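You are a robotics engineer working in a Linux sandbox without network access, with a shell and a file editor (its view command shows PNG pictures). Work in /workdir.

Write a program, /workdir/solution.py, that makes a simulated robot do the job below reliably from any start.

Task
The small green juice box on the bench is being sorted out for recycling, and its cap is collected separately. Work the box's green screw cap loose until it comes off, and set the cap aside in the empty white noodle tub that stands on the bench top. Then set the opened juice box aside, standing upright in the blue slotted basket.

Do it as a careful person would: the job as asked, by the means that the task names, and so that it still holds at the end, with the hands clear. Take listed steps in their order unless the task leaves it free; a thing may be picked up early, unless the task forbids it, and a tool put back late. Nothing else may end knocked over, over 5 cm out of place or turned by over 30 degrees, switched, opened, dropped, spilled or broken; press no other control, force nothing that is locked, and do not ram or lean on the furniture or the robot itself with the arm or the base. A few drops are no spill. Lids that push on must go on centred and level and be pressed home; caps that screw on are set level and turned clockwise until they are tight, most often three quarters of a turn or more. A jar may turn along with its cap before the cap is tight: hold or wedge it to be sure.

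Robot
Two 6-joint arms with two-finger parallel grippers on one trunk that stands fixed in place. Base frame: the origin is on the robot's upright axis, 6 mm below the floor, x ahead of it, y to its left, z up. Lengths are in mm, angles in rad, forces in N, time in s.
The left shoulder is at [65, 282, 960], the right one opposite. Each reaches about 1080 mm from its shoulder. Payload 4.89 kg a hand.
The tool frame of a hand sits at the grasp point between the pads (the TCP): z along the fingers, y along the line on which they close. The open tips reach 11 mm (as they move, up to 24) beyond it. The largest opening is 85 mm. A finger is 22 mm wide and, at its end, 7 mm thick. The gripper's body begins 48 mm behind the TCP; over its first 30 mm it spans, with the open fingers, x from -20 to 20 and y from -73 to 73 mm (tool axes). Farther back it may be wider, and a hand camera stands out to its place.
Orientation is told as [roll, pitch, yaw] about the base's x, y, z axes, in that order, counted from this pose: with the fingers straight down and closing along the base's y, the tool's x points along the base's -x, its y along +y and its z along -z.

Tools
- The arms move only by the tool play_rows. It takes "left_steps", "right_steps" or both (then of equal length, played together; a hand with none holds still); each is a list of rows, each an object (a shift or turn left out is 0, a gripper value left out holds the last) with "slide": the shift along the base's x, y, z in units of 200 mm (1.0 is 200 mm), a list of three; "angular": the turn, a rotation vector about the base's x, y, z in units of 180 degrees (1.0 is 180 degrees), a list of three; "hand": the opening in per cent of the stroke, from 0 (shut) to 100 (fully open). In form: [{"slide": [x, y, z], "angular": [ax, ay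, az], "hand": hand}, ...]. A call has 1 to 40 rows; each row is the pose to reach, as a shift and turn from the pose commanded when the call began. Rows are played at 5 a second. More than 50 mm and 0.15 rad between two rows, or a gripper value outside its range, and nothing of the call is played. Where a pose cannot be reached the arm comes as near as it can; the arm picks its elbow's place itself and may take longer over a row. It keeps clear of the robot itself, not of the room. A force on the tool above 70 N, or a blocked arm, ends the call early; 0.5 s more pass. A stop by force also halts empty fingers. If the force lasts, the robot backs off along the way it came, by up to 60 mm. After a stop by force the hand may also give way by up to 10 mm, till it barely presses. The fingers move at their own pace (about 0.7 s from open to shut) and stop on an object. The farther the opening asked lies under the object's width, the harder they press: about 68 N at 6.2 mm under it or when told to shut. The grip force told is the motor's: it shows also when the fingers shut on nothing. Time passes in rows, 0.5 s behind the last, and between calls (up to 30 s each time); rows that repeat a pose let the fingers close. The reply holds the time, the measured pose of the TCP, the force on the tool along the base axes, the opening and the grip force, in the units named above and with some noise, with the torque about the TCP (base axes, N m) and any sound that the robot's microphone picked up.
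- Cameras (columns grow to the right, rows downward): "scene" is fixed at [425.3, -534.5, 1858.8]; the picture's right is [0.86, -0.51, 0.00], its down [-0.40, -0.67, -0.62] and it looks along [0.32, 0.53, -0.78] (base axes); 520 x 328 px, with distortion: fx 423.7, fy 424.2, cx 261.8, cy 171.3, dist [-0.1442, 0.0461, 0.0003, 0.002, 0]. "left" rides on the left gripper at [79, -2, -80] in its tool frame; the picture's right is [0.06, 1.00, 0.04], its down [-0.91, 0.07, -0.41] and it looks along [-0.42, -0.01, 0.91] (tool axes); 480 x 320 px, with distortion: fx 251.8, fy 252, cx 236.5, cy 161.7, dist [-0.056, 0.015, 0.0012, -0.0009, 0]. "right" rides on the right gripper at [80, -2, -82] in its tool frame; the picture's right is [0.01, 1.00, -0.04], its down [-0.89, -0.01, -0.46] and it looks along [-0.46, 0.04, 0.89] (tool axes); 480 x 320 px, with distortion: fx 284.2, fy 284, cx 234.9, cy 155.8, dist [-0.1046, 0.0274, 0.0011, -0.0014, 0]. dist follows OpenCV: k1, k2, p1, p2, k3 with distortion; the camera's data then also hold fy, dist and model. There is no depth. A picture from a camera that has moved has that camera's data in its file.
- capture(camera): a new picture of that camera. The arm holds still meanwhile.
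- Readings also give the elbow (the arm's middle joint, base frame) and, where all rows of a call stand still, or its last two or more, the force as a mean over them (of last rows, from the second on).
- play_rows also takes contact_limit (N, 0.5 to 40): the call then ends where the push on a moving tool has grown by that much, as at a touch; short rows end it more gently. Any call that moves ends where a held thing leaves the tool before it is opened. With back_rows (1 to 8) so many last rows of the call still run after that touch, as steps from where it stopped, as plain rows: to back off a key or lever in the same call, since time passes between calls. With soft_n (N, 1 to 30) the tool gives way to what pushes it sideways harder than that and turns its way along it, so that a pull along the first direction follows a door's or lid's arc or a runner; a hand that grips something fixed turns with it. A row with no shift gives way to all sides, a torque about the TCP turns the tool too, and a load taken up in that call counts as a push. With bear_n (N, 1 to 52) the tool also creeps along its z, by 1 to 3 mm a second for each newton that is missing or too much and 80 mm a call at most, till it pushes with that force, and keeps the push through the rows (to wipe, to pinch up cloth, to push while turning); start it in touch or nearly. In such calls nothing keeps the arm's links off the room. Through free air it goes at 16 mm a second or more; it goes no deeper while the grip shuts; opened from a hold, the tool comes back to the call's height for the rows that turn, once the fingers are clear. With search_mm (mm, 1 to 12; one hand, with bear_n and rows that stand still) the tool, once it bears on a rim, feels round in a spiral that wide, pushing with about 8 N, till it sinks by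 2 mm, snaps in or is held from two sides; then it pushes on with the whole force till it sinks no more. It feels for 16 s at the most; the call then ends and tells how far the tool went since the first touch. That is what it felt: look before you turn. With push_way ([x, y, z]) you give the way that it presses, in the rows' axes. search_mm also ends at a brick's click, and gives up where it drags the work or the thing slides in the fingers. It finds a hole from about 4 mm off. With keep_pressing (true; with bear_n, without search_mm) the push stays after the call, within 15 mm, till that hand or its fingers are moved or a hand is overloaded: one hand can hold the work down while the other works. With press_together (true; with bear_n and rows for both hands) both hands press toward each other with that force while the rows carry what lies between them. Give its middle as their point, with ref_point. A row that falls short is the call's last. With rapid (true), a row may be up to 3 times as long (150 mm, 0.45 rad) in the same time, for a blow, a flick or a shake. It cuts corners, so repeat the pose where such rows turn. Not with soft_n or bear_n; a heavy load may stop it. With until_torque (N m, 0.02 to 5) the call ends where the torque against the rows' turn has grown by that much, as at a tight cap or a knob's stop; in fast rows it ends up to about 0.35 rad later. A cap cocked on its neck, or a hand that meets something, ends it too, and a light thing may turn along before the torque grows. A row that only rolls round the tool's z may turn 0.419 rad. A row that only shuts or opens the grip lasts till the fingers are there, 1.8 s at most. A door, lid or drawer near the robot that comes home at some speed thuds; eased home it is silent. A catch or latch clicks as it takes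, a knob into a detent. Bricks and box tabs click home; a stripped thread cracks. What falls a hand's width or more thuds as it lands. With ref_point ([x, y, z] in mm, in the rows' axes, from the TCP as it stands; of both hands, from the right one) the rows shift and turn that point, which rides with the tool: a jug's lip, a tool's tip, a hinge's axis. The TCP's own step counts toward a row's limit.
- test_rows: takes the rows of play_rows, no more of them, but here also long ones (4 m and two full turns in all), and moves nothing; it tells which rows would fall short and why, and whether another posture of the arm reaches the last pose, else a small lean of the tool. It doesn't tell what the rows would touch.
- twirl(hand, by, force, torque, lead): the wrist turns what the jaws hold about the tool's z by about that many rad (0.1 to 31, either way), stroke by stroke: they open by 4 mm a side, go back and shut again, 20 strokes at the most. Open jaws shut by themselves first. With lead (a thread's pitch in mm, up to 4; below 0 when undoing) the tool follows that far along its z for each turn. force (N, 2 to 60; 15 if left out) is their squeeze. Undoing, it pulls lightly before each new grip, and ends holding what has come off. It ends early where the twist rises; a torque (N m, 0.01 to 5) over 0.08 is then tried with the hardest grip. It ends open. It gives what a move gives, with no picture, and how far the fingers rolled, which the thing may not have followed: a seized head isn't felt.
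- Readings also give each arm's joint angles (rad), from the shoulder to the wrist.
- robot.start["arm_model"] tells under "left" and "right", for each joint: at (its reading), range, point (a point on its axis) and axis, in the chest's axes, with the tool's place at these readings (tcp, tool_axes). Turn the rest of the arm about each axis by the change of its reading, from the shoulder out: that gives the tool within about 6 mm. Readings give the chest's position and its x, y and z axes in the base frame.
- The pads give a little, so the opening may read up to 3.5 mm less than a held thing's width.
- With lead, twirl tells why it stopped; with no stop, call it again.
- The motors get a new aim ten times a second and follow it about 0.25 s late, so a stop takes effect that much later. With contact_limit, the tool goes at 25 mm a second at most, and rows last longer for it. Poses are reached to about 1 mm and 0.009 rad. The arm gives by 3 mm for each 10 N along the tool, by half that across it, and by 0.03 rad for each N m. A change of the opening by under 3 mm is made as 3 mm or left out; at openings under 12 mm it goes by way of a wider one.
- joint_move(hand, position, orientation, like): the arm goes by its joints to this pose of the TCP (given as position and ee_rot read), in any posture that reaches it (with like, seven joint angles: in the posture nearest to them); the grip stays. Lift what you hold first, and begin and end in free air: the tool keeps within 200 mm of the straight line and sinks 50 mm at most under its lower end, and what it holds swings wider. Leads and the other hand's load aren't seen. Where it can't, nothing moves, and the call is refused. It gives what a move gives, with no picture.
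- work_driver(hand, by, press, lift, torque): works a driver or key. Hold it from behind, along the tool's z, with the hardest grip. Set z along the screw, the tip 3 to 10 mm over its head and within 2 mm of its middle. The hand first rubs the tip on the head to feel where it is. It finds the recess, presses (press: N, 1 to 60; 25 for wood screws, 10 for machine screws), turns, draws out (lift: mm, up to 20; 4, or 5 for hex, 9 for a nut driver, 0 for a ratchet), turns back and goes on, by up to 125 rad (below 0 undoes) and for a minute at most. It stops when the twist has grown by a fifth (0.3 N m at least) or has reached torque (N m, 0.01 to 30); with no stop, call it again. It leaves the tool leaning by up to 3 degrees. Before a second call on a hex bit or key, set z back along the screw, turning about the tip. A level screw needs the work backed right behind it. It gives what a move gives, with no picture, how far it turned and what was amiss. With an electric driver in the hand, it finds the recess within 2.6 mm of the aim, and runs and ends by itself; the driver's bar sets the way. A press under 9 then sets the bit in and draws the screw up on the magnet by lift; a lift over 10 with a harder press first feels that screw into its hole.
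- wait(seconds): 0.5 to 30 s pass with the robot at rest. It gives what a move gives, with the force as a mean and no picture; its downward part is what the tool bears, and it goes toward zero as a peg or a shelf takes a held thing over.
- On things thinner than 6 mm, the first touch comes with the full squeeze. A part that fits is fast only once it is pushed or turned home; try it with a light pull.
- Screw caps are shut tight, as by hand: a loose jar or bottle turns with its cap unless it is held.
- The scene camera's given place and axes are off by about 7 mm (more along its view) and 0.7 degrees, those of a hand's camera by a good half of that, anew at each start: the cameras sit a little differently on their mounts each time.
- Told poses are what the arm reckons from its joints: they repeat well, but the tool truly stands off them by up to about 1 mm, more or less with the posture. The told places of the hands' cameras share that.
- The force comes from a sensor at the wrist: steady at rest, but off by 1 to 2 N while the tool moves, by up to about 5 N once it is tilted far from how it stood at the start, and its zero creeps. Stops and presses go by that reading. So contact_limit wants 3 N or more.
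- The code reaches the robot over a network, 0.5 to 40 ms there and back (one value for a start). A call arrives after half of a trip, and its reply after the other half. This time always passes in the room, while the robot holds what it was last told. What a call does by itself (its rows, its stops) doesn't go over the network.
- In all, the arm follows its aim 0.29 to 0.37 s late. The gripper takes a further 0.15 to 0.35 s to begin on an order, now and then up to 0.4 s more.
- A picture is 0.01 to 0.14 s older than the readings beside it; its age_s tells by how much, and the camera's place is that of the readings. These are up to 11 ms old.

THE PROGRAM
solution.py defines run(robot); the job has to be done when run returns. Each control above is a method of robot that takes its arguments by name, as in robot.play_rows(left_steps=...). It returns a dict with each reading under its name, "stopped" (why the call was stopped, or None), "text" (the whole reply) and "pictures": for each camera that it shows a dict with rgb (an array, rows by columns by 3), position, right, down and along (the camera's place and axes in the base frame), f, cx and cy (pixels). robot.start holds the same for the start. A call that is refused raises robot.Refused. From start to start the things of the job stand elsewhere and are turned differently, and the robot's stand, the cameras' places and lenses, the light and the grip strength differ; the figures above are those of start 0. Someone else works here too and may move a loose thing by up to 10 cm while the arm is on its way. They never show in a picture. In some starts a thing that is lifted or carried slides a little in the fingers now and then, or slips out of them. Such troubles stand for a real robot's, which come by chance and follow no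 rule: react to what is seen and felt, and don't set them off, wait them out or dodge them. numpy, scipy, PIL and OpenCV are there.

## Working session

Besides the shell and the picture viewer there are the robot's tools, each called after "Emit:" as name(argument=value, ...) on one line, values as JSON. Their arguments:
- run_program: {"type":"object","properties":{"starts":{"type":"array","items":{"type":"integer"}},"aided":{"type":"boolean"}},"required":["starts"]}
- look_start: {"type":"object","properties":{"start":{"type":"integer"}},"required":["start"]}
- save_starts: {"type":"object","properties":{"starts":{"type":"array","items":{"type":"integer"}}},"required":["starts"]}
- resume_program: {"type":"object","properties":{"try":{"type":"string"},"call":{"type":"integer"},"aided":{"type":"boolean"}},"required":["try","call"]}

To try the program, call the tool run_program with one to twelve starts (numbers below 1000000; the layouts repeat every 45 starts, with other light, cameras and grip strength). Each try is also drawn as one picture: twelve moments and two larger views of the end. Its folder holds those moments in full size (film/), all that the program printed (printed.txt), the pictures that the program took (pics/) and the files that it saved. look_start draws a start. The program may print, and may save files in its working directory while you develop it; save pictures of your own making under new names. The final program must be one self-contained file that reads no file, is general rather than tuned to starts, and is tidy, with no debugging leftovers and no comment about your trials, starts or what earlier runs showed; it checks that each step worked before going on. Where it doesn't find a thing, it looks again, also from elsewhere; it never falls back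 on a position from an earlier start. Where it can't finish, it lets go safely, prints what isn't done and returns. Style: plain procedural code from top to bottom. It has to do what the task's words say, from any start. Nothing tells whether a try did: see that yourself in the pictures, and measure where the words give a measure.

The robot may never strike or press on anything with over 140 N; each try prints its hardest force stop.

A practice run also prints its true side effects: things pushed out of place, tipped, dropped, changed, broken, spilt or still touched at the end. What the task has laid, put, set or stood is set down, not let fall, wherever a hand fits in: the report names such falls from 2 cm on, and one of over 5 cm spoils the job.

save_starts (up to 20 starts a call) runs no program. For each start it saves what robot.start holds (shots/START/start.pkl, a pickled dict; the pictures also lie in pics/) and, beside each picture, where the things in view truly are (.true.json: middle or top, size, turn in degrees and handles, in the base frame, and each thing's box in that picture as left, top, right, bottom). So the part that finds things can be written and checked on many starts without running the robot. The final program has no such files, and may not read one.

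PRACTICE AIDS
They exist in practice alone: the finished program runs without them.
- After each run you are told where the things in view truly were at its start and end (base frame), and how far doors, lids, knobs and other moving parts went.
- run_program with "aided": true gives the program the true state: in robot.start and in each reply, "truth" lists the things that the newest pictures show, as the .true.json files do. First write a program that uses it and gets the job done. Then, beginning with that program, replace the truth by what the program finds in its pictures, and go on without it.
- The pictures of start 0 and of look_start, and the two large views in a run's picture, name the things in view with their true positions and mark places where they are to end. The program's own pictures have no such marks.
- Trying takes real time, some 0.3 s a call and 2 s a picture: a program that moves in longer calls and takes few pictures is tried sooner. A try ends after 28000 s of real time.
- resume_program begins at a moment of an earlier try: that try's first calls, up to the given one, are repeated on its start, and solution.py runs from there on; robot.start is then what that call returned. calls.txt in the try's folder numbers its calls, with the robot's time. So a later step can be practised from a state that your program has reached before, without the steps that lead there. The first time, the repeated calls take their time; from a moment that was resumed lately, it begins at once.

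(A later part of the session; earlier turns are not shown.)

```bash
cd /workdir/dev && cat p4_task.py
```

```text
# ---------------------------------------------------------------- keeping track of the things

# Stations (x, y, z, azimuth, lean, roll) from which the hands look over the bench, round by round.
STATIONS = [
    {"left": [(570, 420, 1150, -10, 10, 0), (800, 190, 1170, -20, 22, 180), (810, 480, 1190, -5, 22, 180)],
     "right": [(560, -200, 1150, 25, 10, 0), (770, 10, 1160, 5, 25, 180), (830, -210, 1180, -8, 25, 180)]},
    {"left": [(680, 150, 1100, -25, 20, 180), (850, 300, 1120, -15, 28, 180), (720, 620, 1120, 0, 20, 180)],
     "right": [(660, -60, 1100, 5, 20, 180), (830, -30, 1090, 5, 32, 180), (860, -280, 1090, 25, 30, 180)]},
]
# For each thing: the height of the point that a close view aims at, and the camera's distance from it.
CLOSE_UP = {"box": (110, 190), "tub": (85, 210), "basket": (210, 300), "cap": (10, 220)}
# A box that has slid farther than this in the fingers is set down and taken anew.
MOST_SAG = 21.0


def survey(job, names):
    """Look over the whole bench for some things, from more places if need be. True if all are seen."""
    views = []
    for stations in STATIONS:
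        for hand in SIDE:
            if job.clutter is not None:
                rest(job, OTHER[hand])
            own = [look(job, hand) for *place, azimuth, lean, roll in stations[hand]
                   if travel(job, hand, (np.array(place, float), pointing(azimuth, lean, roll)))]
            if own and job.clutter is None and stations is STATIONS[0]:
                calibrate(job, hand, own)
            views += own
        for name in names:
            leeway = (20, 20, 15 if name == "basket" else 4, 0.2 * (name == "box"), 0.015)
            fits = find_thing(job, name, views, ((600, -380, job.bench), (1200, 760, job.bench)), leeway)
            if not fits:
                break
            job.pose[name] = fits[0].pose
            if name == "basket" and job.clutter is None:
                job.bench = fits[0].pose[0][2]
        else:
            if job.clutter is None:
                job.edge = find_front_edge(job, views)
                job.clutter = map_clutter(job, views)
            return True
    return False


def fits_around(job, name, views, leeway):
    """Fits of a thing round its last place."""
    foot = job.pose[name][0]
    ground = np.append(foot[:2], foot[2] if upright(job.pose[name]) else ground_under(job, name))
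    area = ground - [170, 170, 0], ground + [170, 170, 0]
    return find_thing(job, name, views, area, leeway, in_basket(job, name))


def refind(job, name, views):
    """Measure a thing's pose and size anew. Returns how far it has moved; infinite if it isn't seen."""
    (foot, axes), job.scale[name] = job.pose[name], 1.0
    for fit in fits_around(job, name, views, (20, 20, 5, 0.2 * (name == "box"), 0.012)):
        if fit.support > SEEN:
            job.pose[name], job.scale[name] = fit.pose, fit.scale
            return apart(foot, fit.pose[0]) + 40 * np.linalg.norm(fit.pose[1][:, 2] - axes[:, 2])
    return np.inf


def close_views(job, hand, name):
    """Two views of a thing's last place from close by, or what can be had."""
    for _, pair in view_pairs(job, hand, *close_up(job, name))[:6]:
        views = [look(job, hand) for pose in pair if travel(job, hand, pose)]
        if len(views) == 2:
            return views
    return [look(job, hand)]


def close_up(job, name):
    """The point that close views of a thing aim at, and their distance."""
    foot, axes = job.pose[name]
    height, distance = CLOSE_UP[name] if upright(job.pose[name]) else (55, 230)
    return foot + height * axes[:, 2], distance


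def locate(job, name, hands=("left", "right")):
    """Measure a thing from close by. If it is gone, look over the bench and into the basket. True if seen."""
    def cost(hand):
        options = view_pairs(job, hand, *close_up(job, name))
        return options[0][0] + 25 * hands.index(hand) if options else np.inf

    may_be_in_basket = name not in VESSELS
    for _ in range(5):
        hand = min(hands, key=cost)
        rest(job, OTHER[hand])
        shift = refind(job, name, close_views(job, hand, name))
        if shift < 40:
            return True
        if shift == np.inf and may_be_in_basket and not job.capped:
            job.pose[name], may_be_in_basket = shifted(job.pose["basket"], UP * FLOOR_THICKNESS), False
        elif shift == np.inf and not survey(job, [name]):
            break
    return False


def still_there(job, name, hand):
    """Check with one more picture that a thing is about where it was, and correct its place across the view."""
    view, (foot, axes) = look(job, hand), job.pose[name]
    fits = fits_around(job, name, [view], (20, 20, 0, 0.2 * (name == "box"), 0))
    sight = unit(close_up(job, name)[0] - view.eye)
    for fit in fits:
        shift = fit.pose[0] - foot
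        if np.linalg.norm(shift) < 10 and fit.support > fits[0].support - 0.15:
            job.pose[name] = foot + (shift - (shift @ sight) * sight) * [1, 1, 0], axes
            return True
    if fits and fits[0].support > SEEN:
        job.pose[name] = fits[0].pose
    return False


def spout_at(job, hand, within):
    """Whether a hand's camera sees the box's open spout about where it should be."""
    box = job.pose["box"]
    fit = fit_shape([look(job, hand)], "light", spout_shape, box, job.scale["box"], (within, within, 0, 0, 0))
    return fit.support > 0.5 and apart(fit.pose[0], box[0]) < within


def sag(job, taken, width):
    """How far the box has slid down in the right hand since that took it. Infinite if gone or not seen."""
    def shape_from(eye):
        return box_shape(eye, job.capped)

    if not holds(job, "right", width):
        return np.inf
    due, scale = carried(job.pose["box"], taken, tool_pose(job, "right")), job.scale["box"]
    views, shifts = [look(job, "right", mask_load=False)], block(range(-4, 5, 2), range(-4, 5, 2), range(-36, 5, 2))
    _, pose = best_shift(views, "green", shape_from, due, scale, shifts)
    fit = fit_shape(views, "green", shape_from, pose, scale, (4, 4, 10, 0.05, 0))
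    return max(due[0][2] - fit.pose[0][2], 0) if fit.support > GLIMPSED else np.inf


# ---------------------------------------------------------------- taking and setting down

def take(job, hand, name, grasp, width, extra, standoff):
    """Go to a grasp, have a last look from just before it, and close. True if the thing is held."""
    planned_for = job.pose[name]
    rest(job, OTHER[hand])
    if not (travel(job, hand, backed(grasp, standoff)) and still_there(job, name, hand)):
        return False
    if not seize(job, hand, carried(grasp, planned_for, job.pose[name]), width, extra, standoff):
        return False
    job.load[hand] = box_balls(job, tool_pose(job, hand)) if name == "box" else CAP_BALLS
    return True


def seize(job, hand, grasp, width, extra, standoff):
    """From just before a grasp, go in and close. Backs out again unless something of that width is held."""
    set_opening(job, hand, width + extra)
    slide(job, hand, backed(grasp, standoff))
    if approach(job, hand, grasp) and close_on(job, hand, width, 22):
        return True
    let_go(job, hand, width + extra, backed(grasp, standoff))
    return False


def approach(job, hand, grasp):
    """Go the last stretch to a grasp by feel. True unless something stopped the hand well before it."""
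    if not slide(job, hand, grasp, 5.0, contact_limit=5):
        return np.linalg.norm(tool_pose(job, hand)[0] - grasp[0]) < 4
    slide(job, hand, backed(tool_pose(job, hand), 2))
    return np.linalg.norm(tool_pose(job, hand)[0] - grasp[0]) < 6


def touch_down(job, hand, pose):
    """Lower what a hand holds toward a pose till it rests. Returns how far above the pose that was."""
    near = shifted(pose, UP * 14)
    if tool_pose(job, hand)[0][2] < near[0][2] + 2 or not slide(job, hand, near, 5.0, contact_limit=4):
        slide(job, hand, shifted(pose, -UP * 18), 1.5, contact_limit=3)
    return tool_pose(job, hand)[0][2] - pose[0][2]


def let_go(job, hand, gap, clear):
    """Open to a gap, withdraw to a pose that is clear of the thing, and open fully."""
    set_opening(job, hand, gap)
    job.load[hand] = None
    slide(job, hand, clear)
    set_opening(job, hand, OPEN)


def set_box_down(job, hand, ground, width):
    """Lower the box straight down till it rests, which is due at the hand height ground, and let go."""
    here = tool_pose(job, hand)
    if holds(job, hand, width):
        touch_down(job, hand, shifted(here, UP * (ground - here[0][2])))
    here = tool_pose(job, hand)
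    let_go(job, hand, width + 18, backed(here, 60) if here[0][2] < job.bench + 180 else here)


def move_box(job, hand, grasp, width, standoff, goal):
    """Carry the box to another pose on the bench, low over it unless it has to be swung upright."""
    if not take(job, hand, "box", grasp, width, 18, standoff):
        return
    grasp, box = tool_pose(job, hand), job.pose["box"]
    release = carried(grasp, box, goal)
    lift, arrival = (15, 15) if upright(box) == upright(goal) else (95, 55)
    slide(job, hand, backed(grasp, standoff) if in_basket(job, "box") else shifted(grasp, UP * lift), 6.0)
    arrived = holds(job, hand, width) and travel(job, hand, shifted(release, UP * arrival), level=upright(box))
    job.pose["box"] = goal if arrived else (np.append(tool_pose(job, hand)[0][:2], job.bench), np.eye(3))
    set_box_down(job, hand, (release if arrived else grasp)[0][2], width)


def stowed(job):
    """Whether the opened box stands in the basket."""
    return bool(not job.capped and upright(job.pose["box"]) and in_basket(job, "box"))


def shift_basket(job, shift):
    """Slide the basket over the bench by its rim, and see where it has gone."""
    job.home.setdefault("basket", job.pose["basket"])
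    plan = plan_pinch(job, shift)
    if not plan:
        return
    hand, pinch = plan
    rest(job, OTHER[hand])
    set_opening(job, hand, RIM_WIDTH + 24)
    if travel(job, hand, backed(pinch, 50)) and seize(job, hand, pinch, RIM_WIDTH, 24, 50):
        slide(job, hand, shifted(pinch, shift + UP), 4.0, contact_limit=10)
        job.pose.update(slid_basket(job, (tool_pose(job, hand)[0] - pinch[0]) * [1, 1, 0]))
        let_go(job, hand, RIM_WIDTH + 24, backed(tool_pose(job, hand), 50))
    set_opening(job, hand, OPEN)
    locate(job, "basket", ("right",))


def make_workable(job):
    """Stand the box up, move it or draw the basket aside till the next steps have room. True if they have."""
    for _ in range(16):
        if not locate(job, "box", ("left", "right") if job.capped else ("right", "left")):
            return False
        if stowed(job) or (basket_in_reach(job) and workable(job, job.pose["box"], 10)):
            return True
        plan = basket_in_reach(job) and plan_better_place(job)
        if plan:
            move_box(job, *plan)
            continue
        shift = plan_basket_shift(job) if locate(job, "basket", ("right",)) else None
        if shift is None:
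            return workable(job, job.pose["box"], 4)
        shift_basket(job, shift)
    return False


# ---------------------------------------------------------------- the steps of the job

def find_things(job):
    if not (survey(job, ["basket", "tub", "box"]) and locate(job, "tub", ("left",))):
        return False
    job.bench = job.pose["tub"][0][2]
    return True


def twirl_off(job, start):
    """Undo the cap between the left fingers till a light pull lifts it. True if it came away."""
    width = CAP_WIDTH * job.scale["box"]
    for _ in range(4):
        job.now = job.robot.twirl(hand="left", by=-2 * np.pi, force=30, torque=1.5, lead=-3)
        if not holds(job, "left", width):
            slide(job, "left", (tool_pose(job, "left")[0], start[1]))
            if not close_on(job, "left", width, 22):
                return False
        here = tool_pose(job, "left")
        if not slide(job, "left", backed(here, 16), 2.0, contact_limit=8) or not holds(job, "left", width):
            return True
        slide(job, "left", here)
    return False


def unscrew_cap(job):
    """Hold the box with the right hand and twirl its cap off with the left. True if the cap is held."""
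    box = job.pose["box"]
    on_cap, hold, width = plan_unscrewing(job, box, 10) or plan_unscrewing(job, box, 4)
    rest(job, "right")
    for hand, pose in (("left", on_cap), ("right", hold)):
        if hand == "right":
            set_opening(job, hand, width + 30)
        if not (travel(job, hand, backed(pose, 75)) and still_there(job, "box", "left")):
            return False
    on_cap, hold = carried(on_cap, box, job.pose["box"]), carried(hold, box, job.pose["box"])
    came_off = False
    if approach(job, "right", hold) and close_on(job, "right", width, 16):
        set_opening(job, "left", 42)
        slide(job, "left", backed(on_cap, 25))
        came_off = approach(job, "left", on_cap) and twirl_off(job, on_cap)
    if came_off and holds(job, "left", CAP_WIDTH):
        job.load["left"] = CAP_BALLS
    else:
        let_go(job, "left", 42, (backed(on_cap, 75)[0], tool_pose(job, "left")[1]))
    job.capped = job.load["left"] is None and not spout_at(job, "left", 8)
    let_go(job, "right", width + 30, backed(hold, 75))
    return not job.capped


def open_box(job):
    for _ in range(5):
        if not make_workable(job):
            return False
        if unscrew_cap(job):
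            return True
    return False


def cap_in_tub(job):
    """Whether the left camera, from where it is, sees the cap on the tub's floor."""
    floor = job.pose["tub"][0] + UP * FLOOR_THICKNESS
    patches = patch_guesses([look(job, "left")], "green", (floor - [80, 80, 0], floor + [80, 80, 0]), 8, 8)
    return any(apart(patch, floor) < VESSELS["tub"].floor for patch in patches)


def lay_cap(job):
    """Take the held cap as deep into the tub as the hand fits, and let it go. True if it is seen there."""
    rest(job, "right")
    if not travel(job, "left", backed(plan_drop(job), 125)):
        return False
    if not still_there(job, "tub", "left"):
        locate(job, "tub", ("left",))
        return False
    drop = plan_drop(job)
    travel(job, "left", backed(drop, 80))
    if slide(job, "left", drop, 4.0, contact_limit=4) and holds(job, "left", CAP_WIDTH):
        too_high = tool_pose(job, "left")[0][2] > drop[0][2] + 8
        slide(job, "left", backed(tool_pose(job, "left"), 80 if too_high else 5))
        if too_high:
            locate(job, "tub", ("left",))
            return False
    let_go(job, "left", CAP_WIDTH * job.scale["box"] + 6, backed(drop, 125))
    return cap_in_tub(job)


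def stow_cap(job):
    for _ in range(8):
        if holds(job, "left", CAP_WIDTH):
            if lay_cap(job):
                return True
            continue
        if job.load["left"] is not None or "cap" not in job.pose:
            job.pose["cap"] = np.append(tool_pose(job, "left")[0][:2], job.bench), np.eye(3)
            let_go(job, "left", 35, backed(tool_pose(job, "left"), 80))
        if not locate(job, "cap"):
            return False
        cap = job.pose["cap"][0]
        if apart(cap, job.pose["tub"][0]) < VESSELS["tub"].floor:
            return True
        grasps = rank_grasps(job, tip_grasps(np.append(cap[:2], job.bench + 3), ["left"]), 45)
        if not grasps:
            return False
        if take(job, "left", "cap", grasps[0][1], CAP_WIDTH * job.scale["box"], 18, 60):
            slide(job, "left", backed(tool_pose(job, "left"), 60))
    return False


def lower_into_basket(job, taken, width):
    """From the height of the basket's rim, stand the held box on its floor. True if it was let go there."""
    box = job.pose["box"]
    for _ in range(4):
        slid, centre = sag(job, taken, width), job.pose["basket"][0]
        if slid > MOST_SAG:
            break
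        grasp = shifted(taken, UP * slid)
        job.load["right"] = box_balls(job, grasp)
        free, over, floor = plan_landing(job, box, grasp, width)
        if free < -2 or not travel(job, "right", over, level=True):
            break
        if not still_there(job, "basket", "right"):
            continue
        over, floor = (shifted(pose, job.pose["basket"][0] - centre) for pose in (over, floor))
        slide(job, "right", over)
        early = touch_down(job, "right", floor)
        # An early touch is the floor only if the box has slid that much farther on the way down.
        if early < 8 or abs(sag(job, taken, width) - slid - early) < 8:
            job.pose["box"] = carried(box, grasp, floor)
            let_go(job, "right", width + 12, over)
            return True
        slide(job, "right", over)
    return False


def carry_to_basket(job, width):
    """Carry the box that the right hand has just taken into the basket, or else set it down again."""
    taken, box = tool_pose(job, "right"), job.pose["box"]
    low, over = shifted(taken, UP * 30), plan_landing(job, box, taken, width)[1]
    beside = plan_rise(job, low, over, job.load["right"])
    slide(job, "right", low, 6.0)
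    for pose in (beside, shifted(beside, UP * (over[0][2] - low[0][2]))):
        if sag(job, taken, width) > MOST_SAG or not travel(job, "right", pose, level=True):
            break
        low = beside
    else:
        if lower_into_basket(job, taken, width):
            return spout_at(job, "right", 12)
    if holds(job, "right", width):
        travel(job, "right", low, level=True)
    if not holds(job, "right", width):
        job.home.setdefault("basket", job.pose["basket"])
    foot, axes = carried(box, taken, tool_pose(job, "right"))
    job.pose["box"] = np.append(foot[:2], job.bench), axes
    set_box_down(job, "right", taken[0][2], width)
    return False


def stow_box(job):
    for _ in range(14):
        if not (locate(job, "basket", ("right",)) and make_workable(job)):
            return False
        if stowed(job):
            return True
        grasp, width = plan_lift(job, job.pose["box"], 10) or plan_lift(job, job.pose["box"], 4)
        if take(job, "right", "box", grasp, width, 24, 85) and carry_to_basket(job, width):
            return True
    return False


def restore_basket(job):
    """Slide the basket back if it was drawn or knocked aside. True if it is there and nothing fell over in it."""
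    if "basket" not in job.home:
        return True
    home, filled = job.home["basket"][0], stowed(job)
    for shifts in range(4):
        if apart(job.pose["basket"][0], home) < 22:
            return not (shifts and filled) or (locate(job, "box", ("right", "left")) and stowed(job))
        shift_basket(job, (home - job.pose["basket"][0]) * [1, 1, 0])
    return False


def free_hands(job):
    """Lower whatever a hand still carries onto a free spot of the bench, and let go of all things."""
    for hand in SIDE:
        if squeeze(job, hand) > 5 and job.load[hand] is not None:
            place, axes = tool_pose(job, hand)
            for spot in free_spots(job, place)[:8]:
                if travel(job, hand, (spot + UP * 150, axes), level=True):
                    break
            slide(job, hand, (np.append(tool_pose(job, hand)[0][:2], job.bench), axes), 3.0, contact_limit=4)
        if opening(job, hand) < OPEN - 5:
            let_go(job, hand, opening(job, hand) + 18, backed(tool_pose(job, hand), 60))
    return True


def withdraw(job):
    for hand in SIDE:
        rest(job, hand)
    return True


def attempt(job, step):
    """Do a step. It has failed if the robot refuses a call or an arm is blocked."""
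    try:
        return step(job)
    except (job.robot.Refused, RuntimeError) as error:
        print("Stopped:", error)
        return False


def run(robot):
    job = SimpleNamespace(robot=robot, now=robot.start, bench=760.0, edge=None, clutter=None, capped=True,
                          pose={}, home={}, scale=dict.fromkeys(CLOSE_UP, 1.0),
                          mount={}, grey={}, load=dict.fromkeys(SIDE))
    for hand in SIDE:
        (place, axes), camera = tool_pose(job, hand), robot.start["pictures"][hand]
        job.mount[hand] = (camera["position"] - place) @ axes, camera["along"] @ axes

    steps = [(find_things, "finding the things"), (open_box, "unscrewing the cap"),
             (stow_cap, "laying the cap in the tub"), (stow_box, "standing the box in the basket")]
    while steps and attempt(job, steps[0][0]):
        steps.pop(0)
    undone = [words for _, words in steps]

    for step, words in ((free_hands, "letting go"), (restore_basket, "sliding the basket back with the box upright"),
                        (withdraw, "drawing the hands back")):
        if not attempt(job, step):
            undone.append(words)
    if undone:
        print("Not done:", ", ".join(undone))
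```

```bash
cd /workdir/dev && cat p1_motion.py
```

```text
"""Unscrew the juice box's cap, lay the cap in the noodle tub, stand the box in the blue basket.

The hand cameras find the things. The right hand holds the box from the side while the left hand
twirls the cap off; then the right hand takes the box from above and lowers it into the basket.
A box that has no room round it, or has fallen over, is first stood on a free spot. A basket that
is out of reach or in the way is slid aside by its rim, and slid back at the end.

Lengths are in mm. A pose is a pair (position, rotation matrix) in the base frame.
"""
from itertools import product
from types import SimpleNamespace

import cv2
import numpy as np
from scipy import ndimage
from scipy.spatial.distance import cdist
from scipy.spatial.transform import Rotation

UP = np.array([0.0, 0.0, 1.0])
TOOL_DOWN = np.diag([-1.0, 1.0, -1.0])
SIDE = {"left": -1, "right": 1}
OTHER = {"left": "right", "right": "left"}
OPEN = 85.0
UPPER_ARM, FOREARM, WRIST_OFFSET, WRIST_LINK, TOOL_LENGTH = 425.0, 392.0, 134.0, 100.0, 242.0
ARM_RADIUS, CAMERA_BALL = 48.0, (80.0, 0.0, -98.0, 22.0)

# Usual sizes of the things. The cameras measure a scale for each.
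BOX_LENGTH, BOX_WIDTH, BOX_EDGE_WIDTH, BOX_SHOULDER = 46.8, 36.5, 33.3, 105.7
FLANGE_RADIUS, FLANGE_TOP, NECK_WIDTH, NECK_TOP = 16.6, 106.5, 24.0, 118.0
CAP_WIDTH, CAP_BOTTOM, CAP_TOP = 27.0, 110.5, 121.5
CAP_BALLS = np.array([[-7.0, 0.0, 20.0, 9.0], [7.0, 0.0, 20.0, 9.0]])
VESSELS = {
    "tub": SimpleNamespace(height=85.0, rim=61.0, foot=47.0, mouth=55.0, floor=44.0),
    "basket": SimpleNamespace(height=210.0, rim=103.5, foot=70.0, mouth=94.0, floor=66.0),
}
RIM_WIDTH, RIM_RADIUS, FLOOR_THICKNESS = 12.0, 95.0, 4.0
# How far from the right shoulder the basket may stand for that hand to get down into it.
BASKET_REACH = 972.0
# The share of a fitted outline that must lie on edges for a thing to count as seen: from afar, close by.
GLIMPSED, SEEN = 0.36, 0.56


# ---------------------------------------------------------------- geometry

def unit(v):
    return v / np.maximum(np.linalg.norm(v, axis=-1, keepdims=True), 1e-9)


def turn(vector):
    return Rotation.from_rotvec(vector).as_matrix()


def turn_vector(matrix):
    return Rotation.from_matrix(matrix).as_rotvec()


def yawed(degrees):
    return turn(UP * np.radians(degrees))


def heading(v):
    return np.degrees(np.arctan2(v[1], v[0]))


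def apart(a, b):
    """Distance between two points as seen from above."""
    return np.hypot(a[0] - b[0], a[1] - b[1])


def pointing(azimuth, lean, roll=0.0):
    """Tool axes with the fingers leaning toward an azimuth. At roll 0 the camera is below them."""
    return yawed(azimuth) @ turn([0, -np.radians(lean), 0]) @ TOOL_DOWN @ yawed(roll)


def shifted(pose, shift):
    return pose[0] + shift, pose[1]


def backed(pose, distance):
    return shifted(pose, -distance * pose[1][:, 2])


def carried(pose, old, new):
    """Where a pose goes when it rides with a thing from the thing's old pose to its new one."""
    rotation = new[1] @ old[1].T
    return new[0] + rotation @ (pose[0] - old[0]), rotation @ pose[1]


def upright(pose):
    return pose[1][2, 2] > 0.9


def circle(radius, height, count=48):
    angle = np.arange(count) * 2 * np.pi / count
    return np.column_stack([radius * np.cos(angle), radius * np.sin(angle), np.full(count, height)])


# ---------------------------------------------------------------- the robot's shape and reach

def shoulder(hand):
    return np.array([60.0, -420.0 * SIDE[hand], 960.0])


def tip_reach(gap):
    """How far the finger tips stand out beyond the TCP at an opening."""
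    return np.sqrt(57.15 ** 2 - (gap / 2 - 5.5) ** 2) - 33.0


def arm_postures(hand, poses):
    """For tool poses: the slack to the arm's limits, the last joint's angle, balls round the arm."""
    places, axes = np.array([p for p, _ in poses]), np.array([r for _, r in poses])
    side, tool_x, tool_z = SIDE[hand], axes[:, :, 0], axes[:, :, 2]
    wrist = places - TOOL_LENGTH * tool_z - shoulder(hand)
    pan = (np.arctan2(wrist[:, 1], wrist[:, 0])
           - side * np.arcsin(np.minimum(WRIST_OFFSET / np.hypot(wrist[:, 0], wrist[:, 1]), 1)))
    ahead = np.column_stack([np.cos(pan), np.sin(pan), 0 * pan])
    across = np.column_stack([-np.sin(pan), np.cos(pan), 0 * pan])
    link = unit(np.cross(tool_z, across))
    end = wrist - WRIST_LINK * link - WRIST_OFFSET * side * across
    span = np.linalg.norm(end, axis=1)
    bend = np.arccos(np.clip((span ** 2 - UPPER_ARM ** 2 - FOREARM ** 2) / (2 * UPPER_ARM * FOREARM), -1, 1))
    lift = (np.arctan2((end * ahead).sum(1), end[:, 2])
            - np.arctan2(FOREARM * np.sin(bend), UPPER_ARM + FOREARM * np.cos(bend)))
    rise = np.arctan2(link[:, 2], (link * ahead).sum(1))
    roll = side * np.arctan2((np.cross(tool_x, link) * tool_z).sum(1), -(link * tool_x).sum(1))
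    elbow = UPPER_ARM * (np.sin(lift)[:, None] * ahead + np.cos(lift)[:, None] * UP)
    balls = [wrist, wrist + 20 * link, wrist - 50 * link, wrist - 100 * link, wrist - 120 * link,
             end + 67 * side * across, end - 20 * side * across]
    balls += [end + share * (elbow - end) for share in (0, 0.15, 0.3, 0.45, 0.6, 0.8, 1)]
    balls = np.stack(balls, axis=1) + shoulder(hand)
    toward_forearm = -side * (tool_z * across).sum(1)
    to_camera = np.linalg.norm(balls[:, 3:] - (places + axes @ CAMERA_BALL[:3])[:, None], axis=2).min(axis=1)
    slack = np.min([UPPER_ARM + FOREARM - span, span - 330, 200 * (4.76 - lift - bend - rise),
                    200 * (rise + 0.7), 400 * (3.05 - abs(roll)), 300 * (0.79 - toward_forearm),
                    300 * (0.93 + toward_forearm), to_camera - ARM_RADIUS - CAMERA_BALL[3]], axis=0)
    return slack, roll, balls


def hand_balls(gap):
    """Balls (x, y, z, radius) in the tool frame that cover fingers, body and camera."""
    half, tip = gap / 2, tip_reach(gap)
    joint, knuckle = np.array([half + 20, tip - 46]), np.array([53 + 0.1 * gap, -63 - 0.28 * gap])
    balls = [(0, 0, z, 38) for z in (-135, -165, -195)]
    balls += [(*point, 9) for point in circle(29, -113, 8)]
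    balls += [CAMERA_BALL, (52, 0, -114, 10)]
    for s in (-1, 1):
        balls += [(x, s * (half + 6), tip - back, 7) for x in (-5, 5) for back in (7, 19, 31)]
        balls += [(x, s * joint[0], joint[1], 10) for x in (-6, 6)]
        balls += [(0, s * y, z, 9) for y, z in np.linspace(joint, knuckle, 4)[1:]]
        balls += [(0, s * 14, -68, 20), (0, s * 22, -88, 20), (-42, s * 8, -93, 13), (-42, s * 8, -111, 13)]
    return np.array(balls, float)


def robot_balls(hand, poses, tool_balls):
    """Centres and radii of the balls round an arm and its tool at each pose, and the arm's slack."""
    slack, _, arm = arm_postures(hand, poses)
    tool = np.array([p + tool_balls[:, :3] @ r.T for p, r in poses])
    radii = np.concatenate([np.full(arm.shape[1], ARM_RADIUS), tool_balls[:, 3]])
    return np.concatenate([arm, tool], axis=1), radii, slack


def other_arm(job, hand, resting=False):
    """Centres and radii of the balls round the other arm, as it stands or at rest."""
    other = OTHER[hand]
    pose = rest_pose(job, other) if resting else tool_pose(job, other)
    centres, radii, _ = robot_balls(other, [pose], hand_balls(opening(job, other)))
    return centres[0], radii


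def box_balls(job, grasp):
    """Balls round the box in the frame of a tool that holds it."""
    foot, axes = job.pose["box"]
    points = np.array(list(product((-12, 12), (-8, 8), np.linspace(9, 97, 6)))) * job.scale["box"]
    return np.column_stack([(foot + points @ axes.T - grasp[0]) @ grasp[1], np.full(len(points), 14.0)])


# ---------------------------------------------------------------- free room

def supposing(job, **poses):
    """A copy of the job in which some things stand elsewhere, or are left out if given as None."""
    moved = {name: pose for name, pose in {**job.pose, **poses}.items() if pose is not None}
    return SimpleNamespace(**{**vars(job), "pose": moved})


def in_basket(job, name):
    foot, axes = job.pose[name]
    return bool(apart(foot + 40 * axes[:, 2], job.pose["basket"][0]) < VESSELS["basket"].foot)


def ground_under(job, name):
    return job.bench + FLOOR_THICKNESS * (name not in VESSELS and in_basket(job, name))


def slid_basket(job, shift):
    """The poses that change when the basket slides by a shift."""
    return {name: shifted(job.pose[name], shift) for name in ("basket", "box") if in_basket(job, name)}


def distance_to_vessel(job, name, points):
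    """Distance to the wall of the tub or the basket, from inside or outside."""
    size, scale = VESSELS[name], job.scale[name]
    local = (points - job.pose[name][0]) / scale
    radial, height = np.hypot(local[..., 0], local[..., 1]), local[..., 2]
    inner = np.interp(height, [0, size.height], [size.floor, size.mouth])
    outer = np.interp(height, [0, size.height - 25, size.height - 10], [size.foot, size.mouth, size.rim])
    beside = np.maximum(np.maximum(inner - radial, radial - outer), 0)
    return scale * np.hypot(beside, np.maximum(height - size.height, 0))


def distance_to_box(job, points):
    foot, axes = job.pose["box"]
    half = np.array([BOX_LENGTH + 3, BOX_WIDTH + 2, CAP_TOP]) / 2 * job.scale["box"]
    return np.linalg.norm(np.maximum(abs((points - foot) @ axes - UP * half[2]) - half, 0), axis=-1)


def distance_to_edge(job, points):
    return points[..., 0] - np.polyval(job.edge, points[..., 1])


def distance_to_clutter(job, points):
    cells = (points - job.clutter.origin) / job.clutter.cell
    return ndimage.map_coordinates(job.clutter.distance, np.moveaxis(cells, -1, 0), order=1, mode="nearest")


def room(job, hand, poses, gap, load=None, other_resting=True):
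    """Free room at each pose: the least of the arm's slack and the distances to all things."""
    balls = hand_balls(gap)
    centres, radii, slack = robot_balls(hand, poses, balls if load is None else np.vstack([balls, load]))
    distances = [distance_to_vessel(job, name, centres) for name in VESSELS if name in job.pose]
    if job.clutter is not None:
        # The map of the clutter errs on the large side, so reaching into it counts for less.
        spare = distance_to_clutter(job, centres) - radii
        distances.append(radii + np.maximum(spare, 7 + 0.05 * spare))
    if "box" in job.pose and (load is None or load is CAP_BALLS):
        distances.append(distance_to_box(job, centres))
    theirs, their_radii = other_arm(job, hand, other_resting)
    between = cdist(centres.reshape(-1, 3), theirs) - their_radii
    distances.append(between.min(axis=1).reshape(centres.shape[:2]))
    free = np.minimum(slack, (np.min(distances, axis=0) - radii).min(axis=1))
    own = len(radii) - (0 if load is None else len(load))
    return np.minimum(free, 5 * (centres[:, :own, 2] - radii[:own] - job.bench).min(axis=1))


def line(hand, start, goal, step=15.0, turn_step=0.1):
    """Poses after start up to goal, turning the way that the last joint's range allows."""
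    (p0, r0), (p1, r1) = start, goal
    normal = np.cross(r0[:, 2], r1[:, 2])
    swing = unit(normal) * np.arctan2(np.linalg.norm(normal), r0[:, 2] @ r1[:, 2])
    twist = turn_vector((turn(swing) @ r0).T @ r1)[2]
    rolls = arm_postures(hand, [start, goal])[1]
    laps = round((SIDE[hand] * (rolls[1] - rolls[0]) - twist) / (2 * np.pi))
    swing, twist = (swing, twist + 2 * np.pi * laps) if laps else (turn_vector(r1 @ r0.T), 0.0)
    count = int(max(np.linalg.norm(p1 - p0) / step, np.hypot(np.linalg.norm(swing), twist) / turn_step)) + 1
    shares = np.arange(1, count + 1)[:, None] / count
    return list(zip(p0 + shares * (p1 - p0), turn(shares * swing) @ r0 @ turn(shares * UP * twist)))


def find_route(job, hand, start, goal, gap, load=None, margin=20.0, level=False):
    """Corner poses of a short free way to a goal, or None. With level, the load is never tilted."""
    def free(poses):
        places = np.array([p for p, _ in poses])
        needed = np.min([np.full(len(poses), margin)] + [
            at_end - 2 + 0.08 * np.maximum(np.linalg.norm(places - end[0], axis=1) - 40, 0)
            for end, at_end in zip((start, goal), at_ends)], axis=0)
        untilted = not level or all((r @ start[1][2])[2] > 0.995 for _, r in poses)
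        return untilted and bool(np.all(room(job, hand, poses, gap, load, other_resting=False) >= needed))

    def corners(end):
        back = unit((shoulder(hand) - end[0]) * [1, 1, 0])
        shifts = [UP * rise + back * pull for rise in (0, 40, 90, 150, 220, 300) for pull in (0, 50, 120, 250)]
        shifts += [-distance * end[1][:, 2] for distance in (60, 130, 220)]
        return [shifted(end, shift) for shift in shifts if free(line(hand, end, shifted(end, shift)))]

    def length(pair):
        return np.linalg.norm(np.diff([start[0], pair[0][0], pair[1][0], goal[0]], axis=0), axis=1).sum()

    at_ends = room(job, hand, [start, goal], gap, load, other_resting=False)
    if free(line(hand, start, goal)):
        return [goal]
    for first, second in sorted(product(corners(start), corners(goal)), key=length):
        if free(line(hand, first, second)):
            return [first, second, goal]
    return None


# ---------------------------------------------------------------- moving

def tool_pose(job, hand):
    axes = Rotation.from_euler("xyz", job.now[hand + "_ee_rot"]).as_matrix() @ TOOL_DOWN
    return np.array(job.now[hand + "_position"], float), axes


def opening(job, hand):
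    return job.now[hand + "_finger_gap"]


def squeeze(job, hand):
    return job.now[hand + "_grip_force"]


def holds(job, hand, width):
    return squeeze(job, hand) > 5 and abs(opening(job, hand) - width) < 6


def in_reach(job, hand, rows):
    try:
        return "fall short" not in job.robot.test_rows(**{hand + "_steps": rows})["text"]
    except job.robot.Refused:
        return False


def play(job, hand, poses, test_first=False, **options):
    """Play poses as rows. Returns why the arm stopped early, or None."""
    origin = tool_pose(job, hand)
    while poses:
        rows = []
        for place, axes in poses[:40]:
            angular = turn_vector(axes @ origin[1].T) / np.pi
            if np.linalg.norm(angular) > 0.9:
                break
            rows.append({"slide": ((place - origin[0]) / 200).tolist(), "angular": angular.tolist()})
        if test_first and not in_reach(job, hand, rows):
            return "out of reach"
        job.now = job.robot.play_rows(**{hand + "_steps": rows}, **options)
        if "blocked" in (job.now["stopped"] or ""):
            raise RuntimeError(job.now["stopped"])
        if job.now["stopped"]:
            return job.now["stopped"]
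        origin, poses = poses[len(rows) - 1], poses[len(rows):]
    return None


def slide(job, hand, goal, step=12.0, **options):
    """Go straight to a pose. Returns why the arm stopped early, or None."""
    return play(job, hand, line(hand, tool_pose(job, hand), goal, step), **options)


def travel(job, hand, goal, level=False):
    """Go to a pose round all known things, more slowly with a load. True if the hand got there."""
    start, load = tool_pose(job, hand), job.load[hand]
    for margin in (25.0, 15.0, 7.0):
        route = find_route(job, hand, start, goal, opening(job, hand), load, margin, level)
        if route:
            pace = (42.0, 0.13) if load is None else (22.0, 0.08)
            poses = [pose for a, b in zip([start] + route, route) for pose in line(hand, a, b, *pace)]
            stopped = play(job, hand, poses, test_first=True)
            return not stopped and np.linalg.norm(tool_pose(job, hand)[0] - goal[0]) < 5
    return False


def set_opening(job, hand, gap):
    row = {"hand": float(np.clip(100 * gap / OPEN, 0, 100))}
    job.now = job.robot.play_rows(**{hand + "_steps": [row]})


def close_on(job, hand, width, force):
    """Close on a thing of about this width, a little at a time, till the squeeze has reached force."""
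    set_opening(job, hand, width + 1)
    for gap in width - np.arange(3.5, 13, 3):
        set_opening(job, hand, gap)
        if squeeze(job, hand) >= force:
            break
    return holds(job, hand, width)


def rest_pose(job, hand):
    return np.array([540.0, -380.0 * SIDE[hand], job.bench + 340]), TOOL_DOWN


def rest(job, hand):
    if np.linalg.norm(tool_pose(job, hand)[0] - rest_pose(job, hand)[0]) > 10:
        travel(job, hand, rest_pose(job, hand))
```

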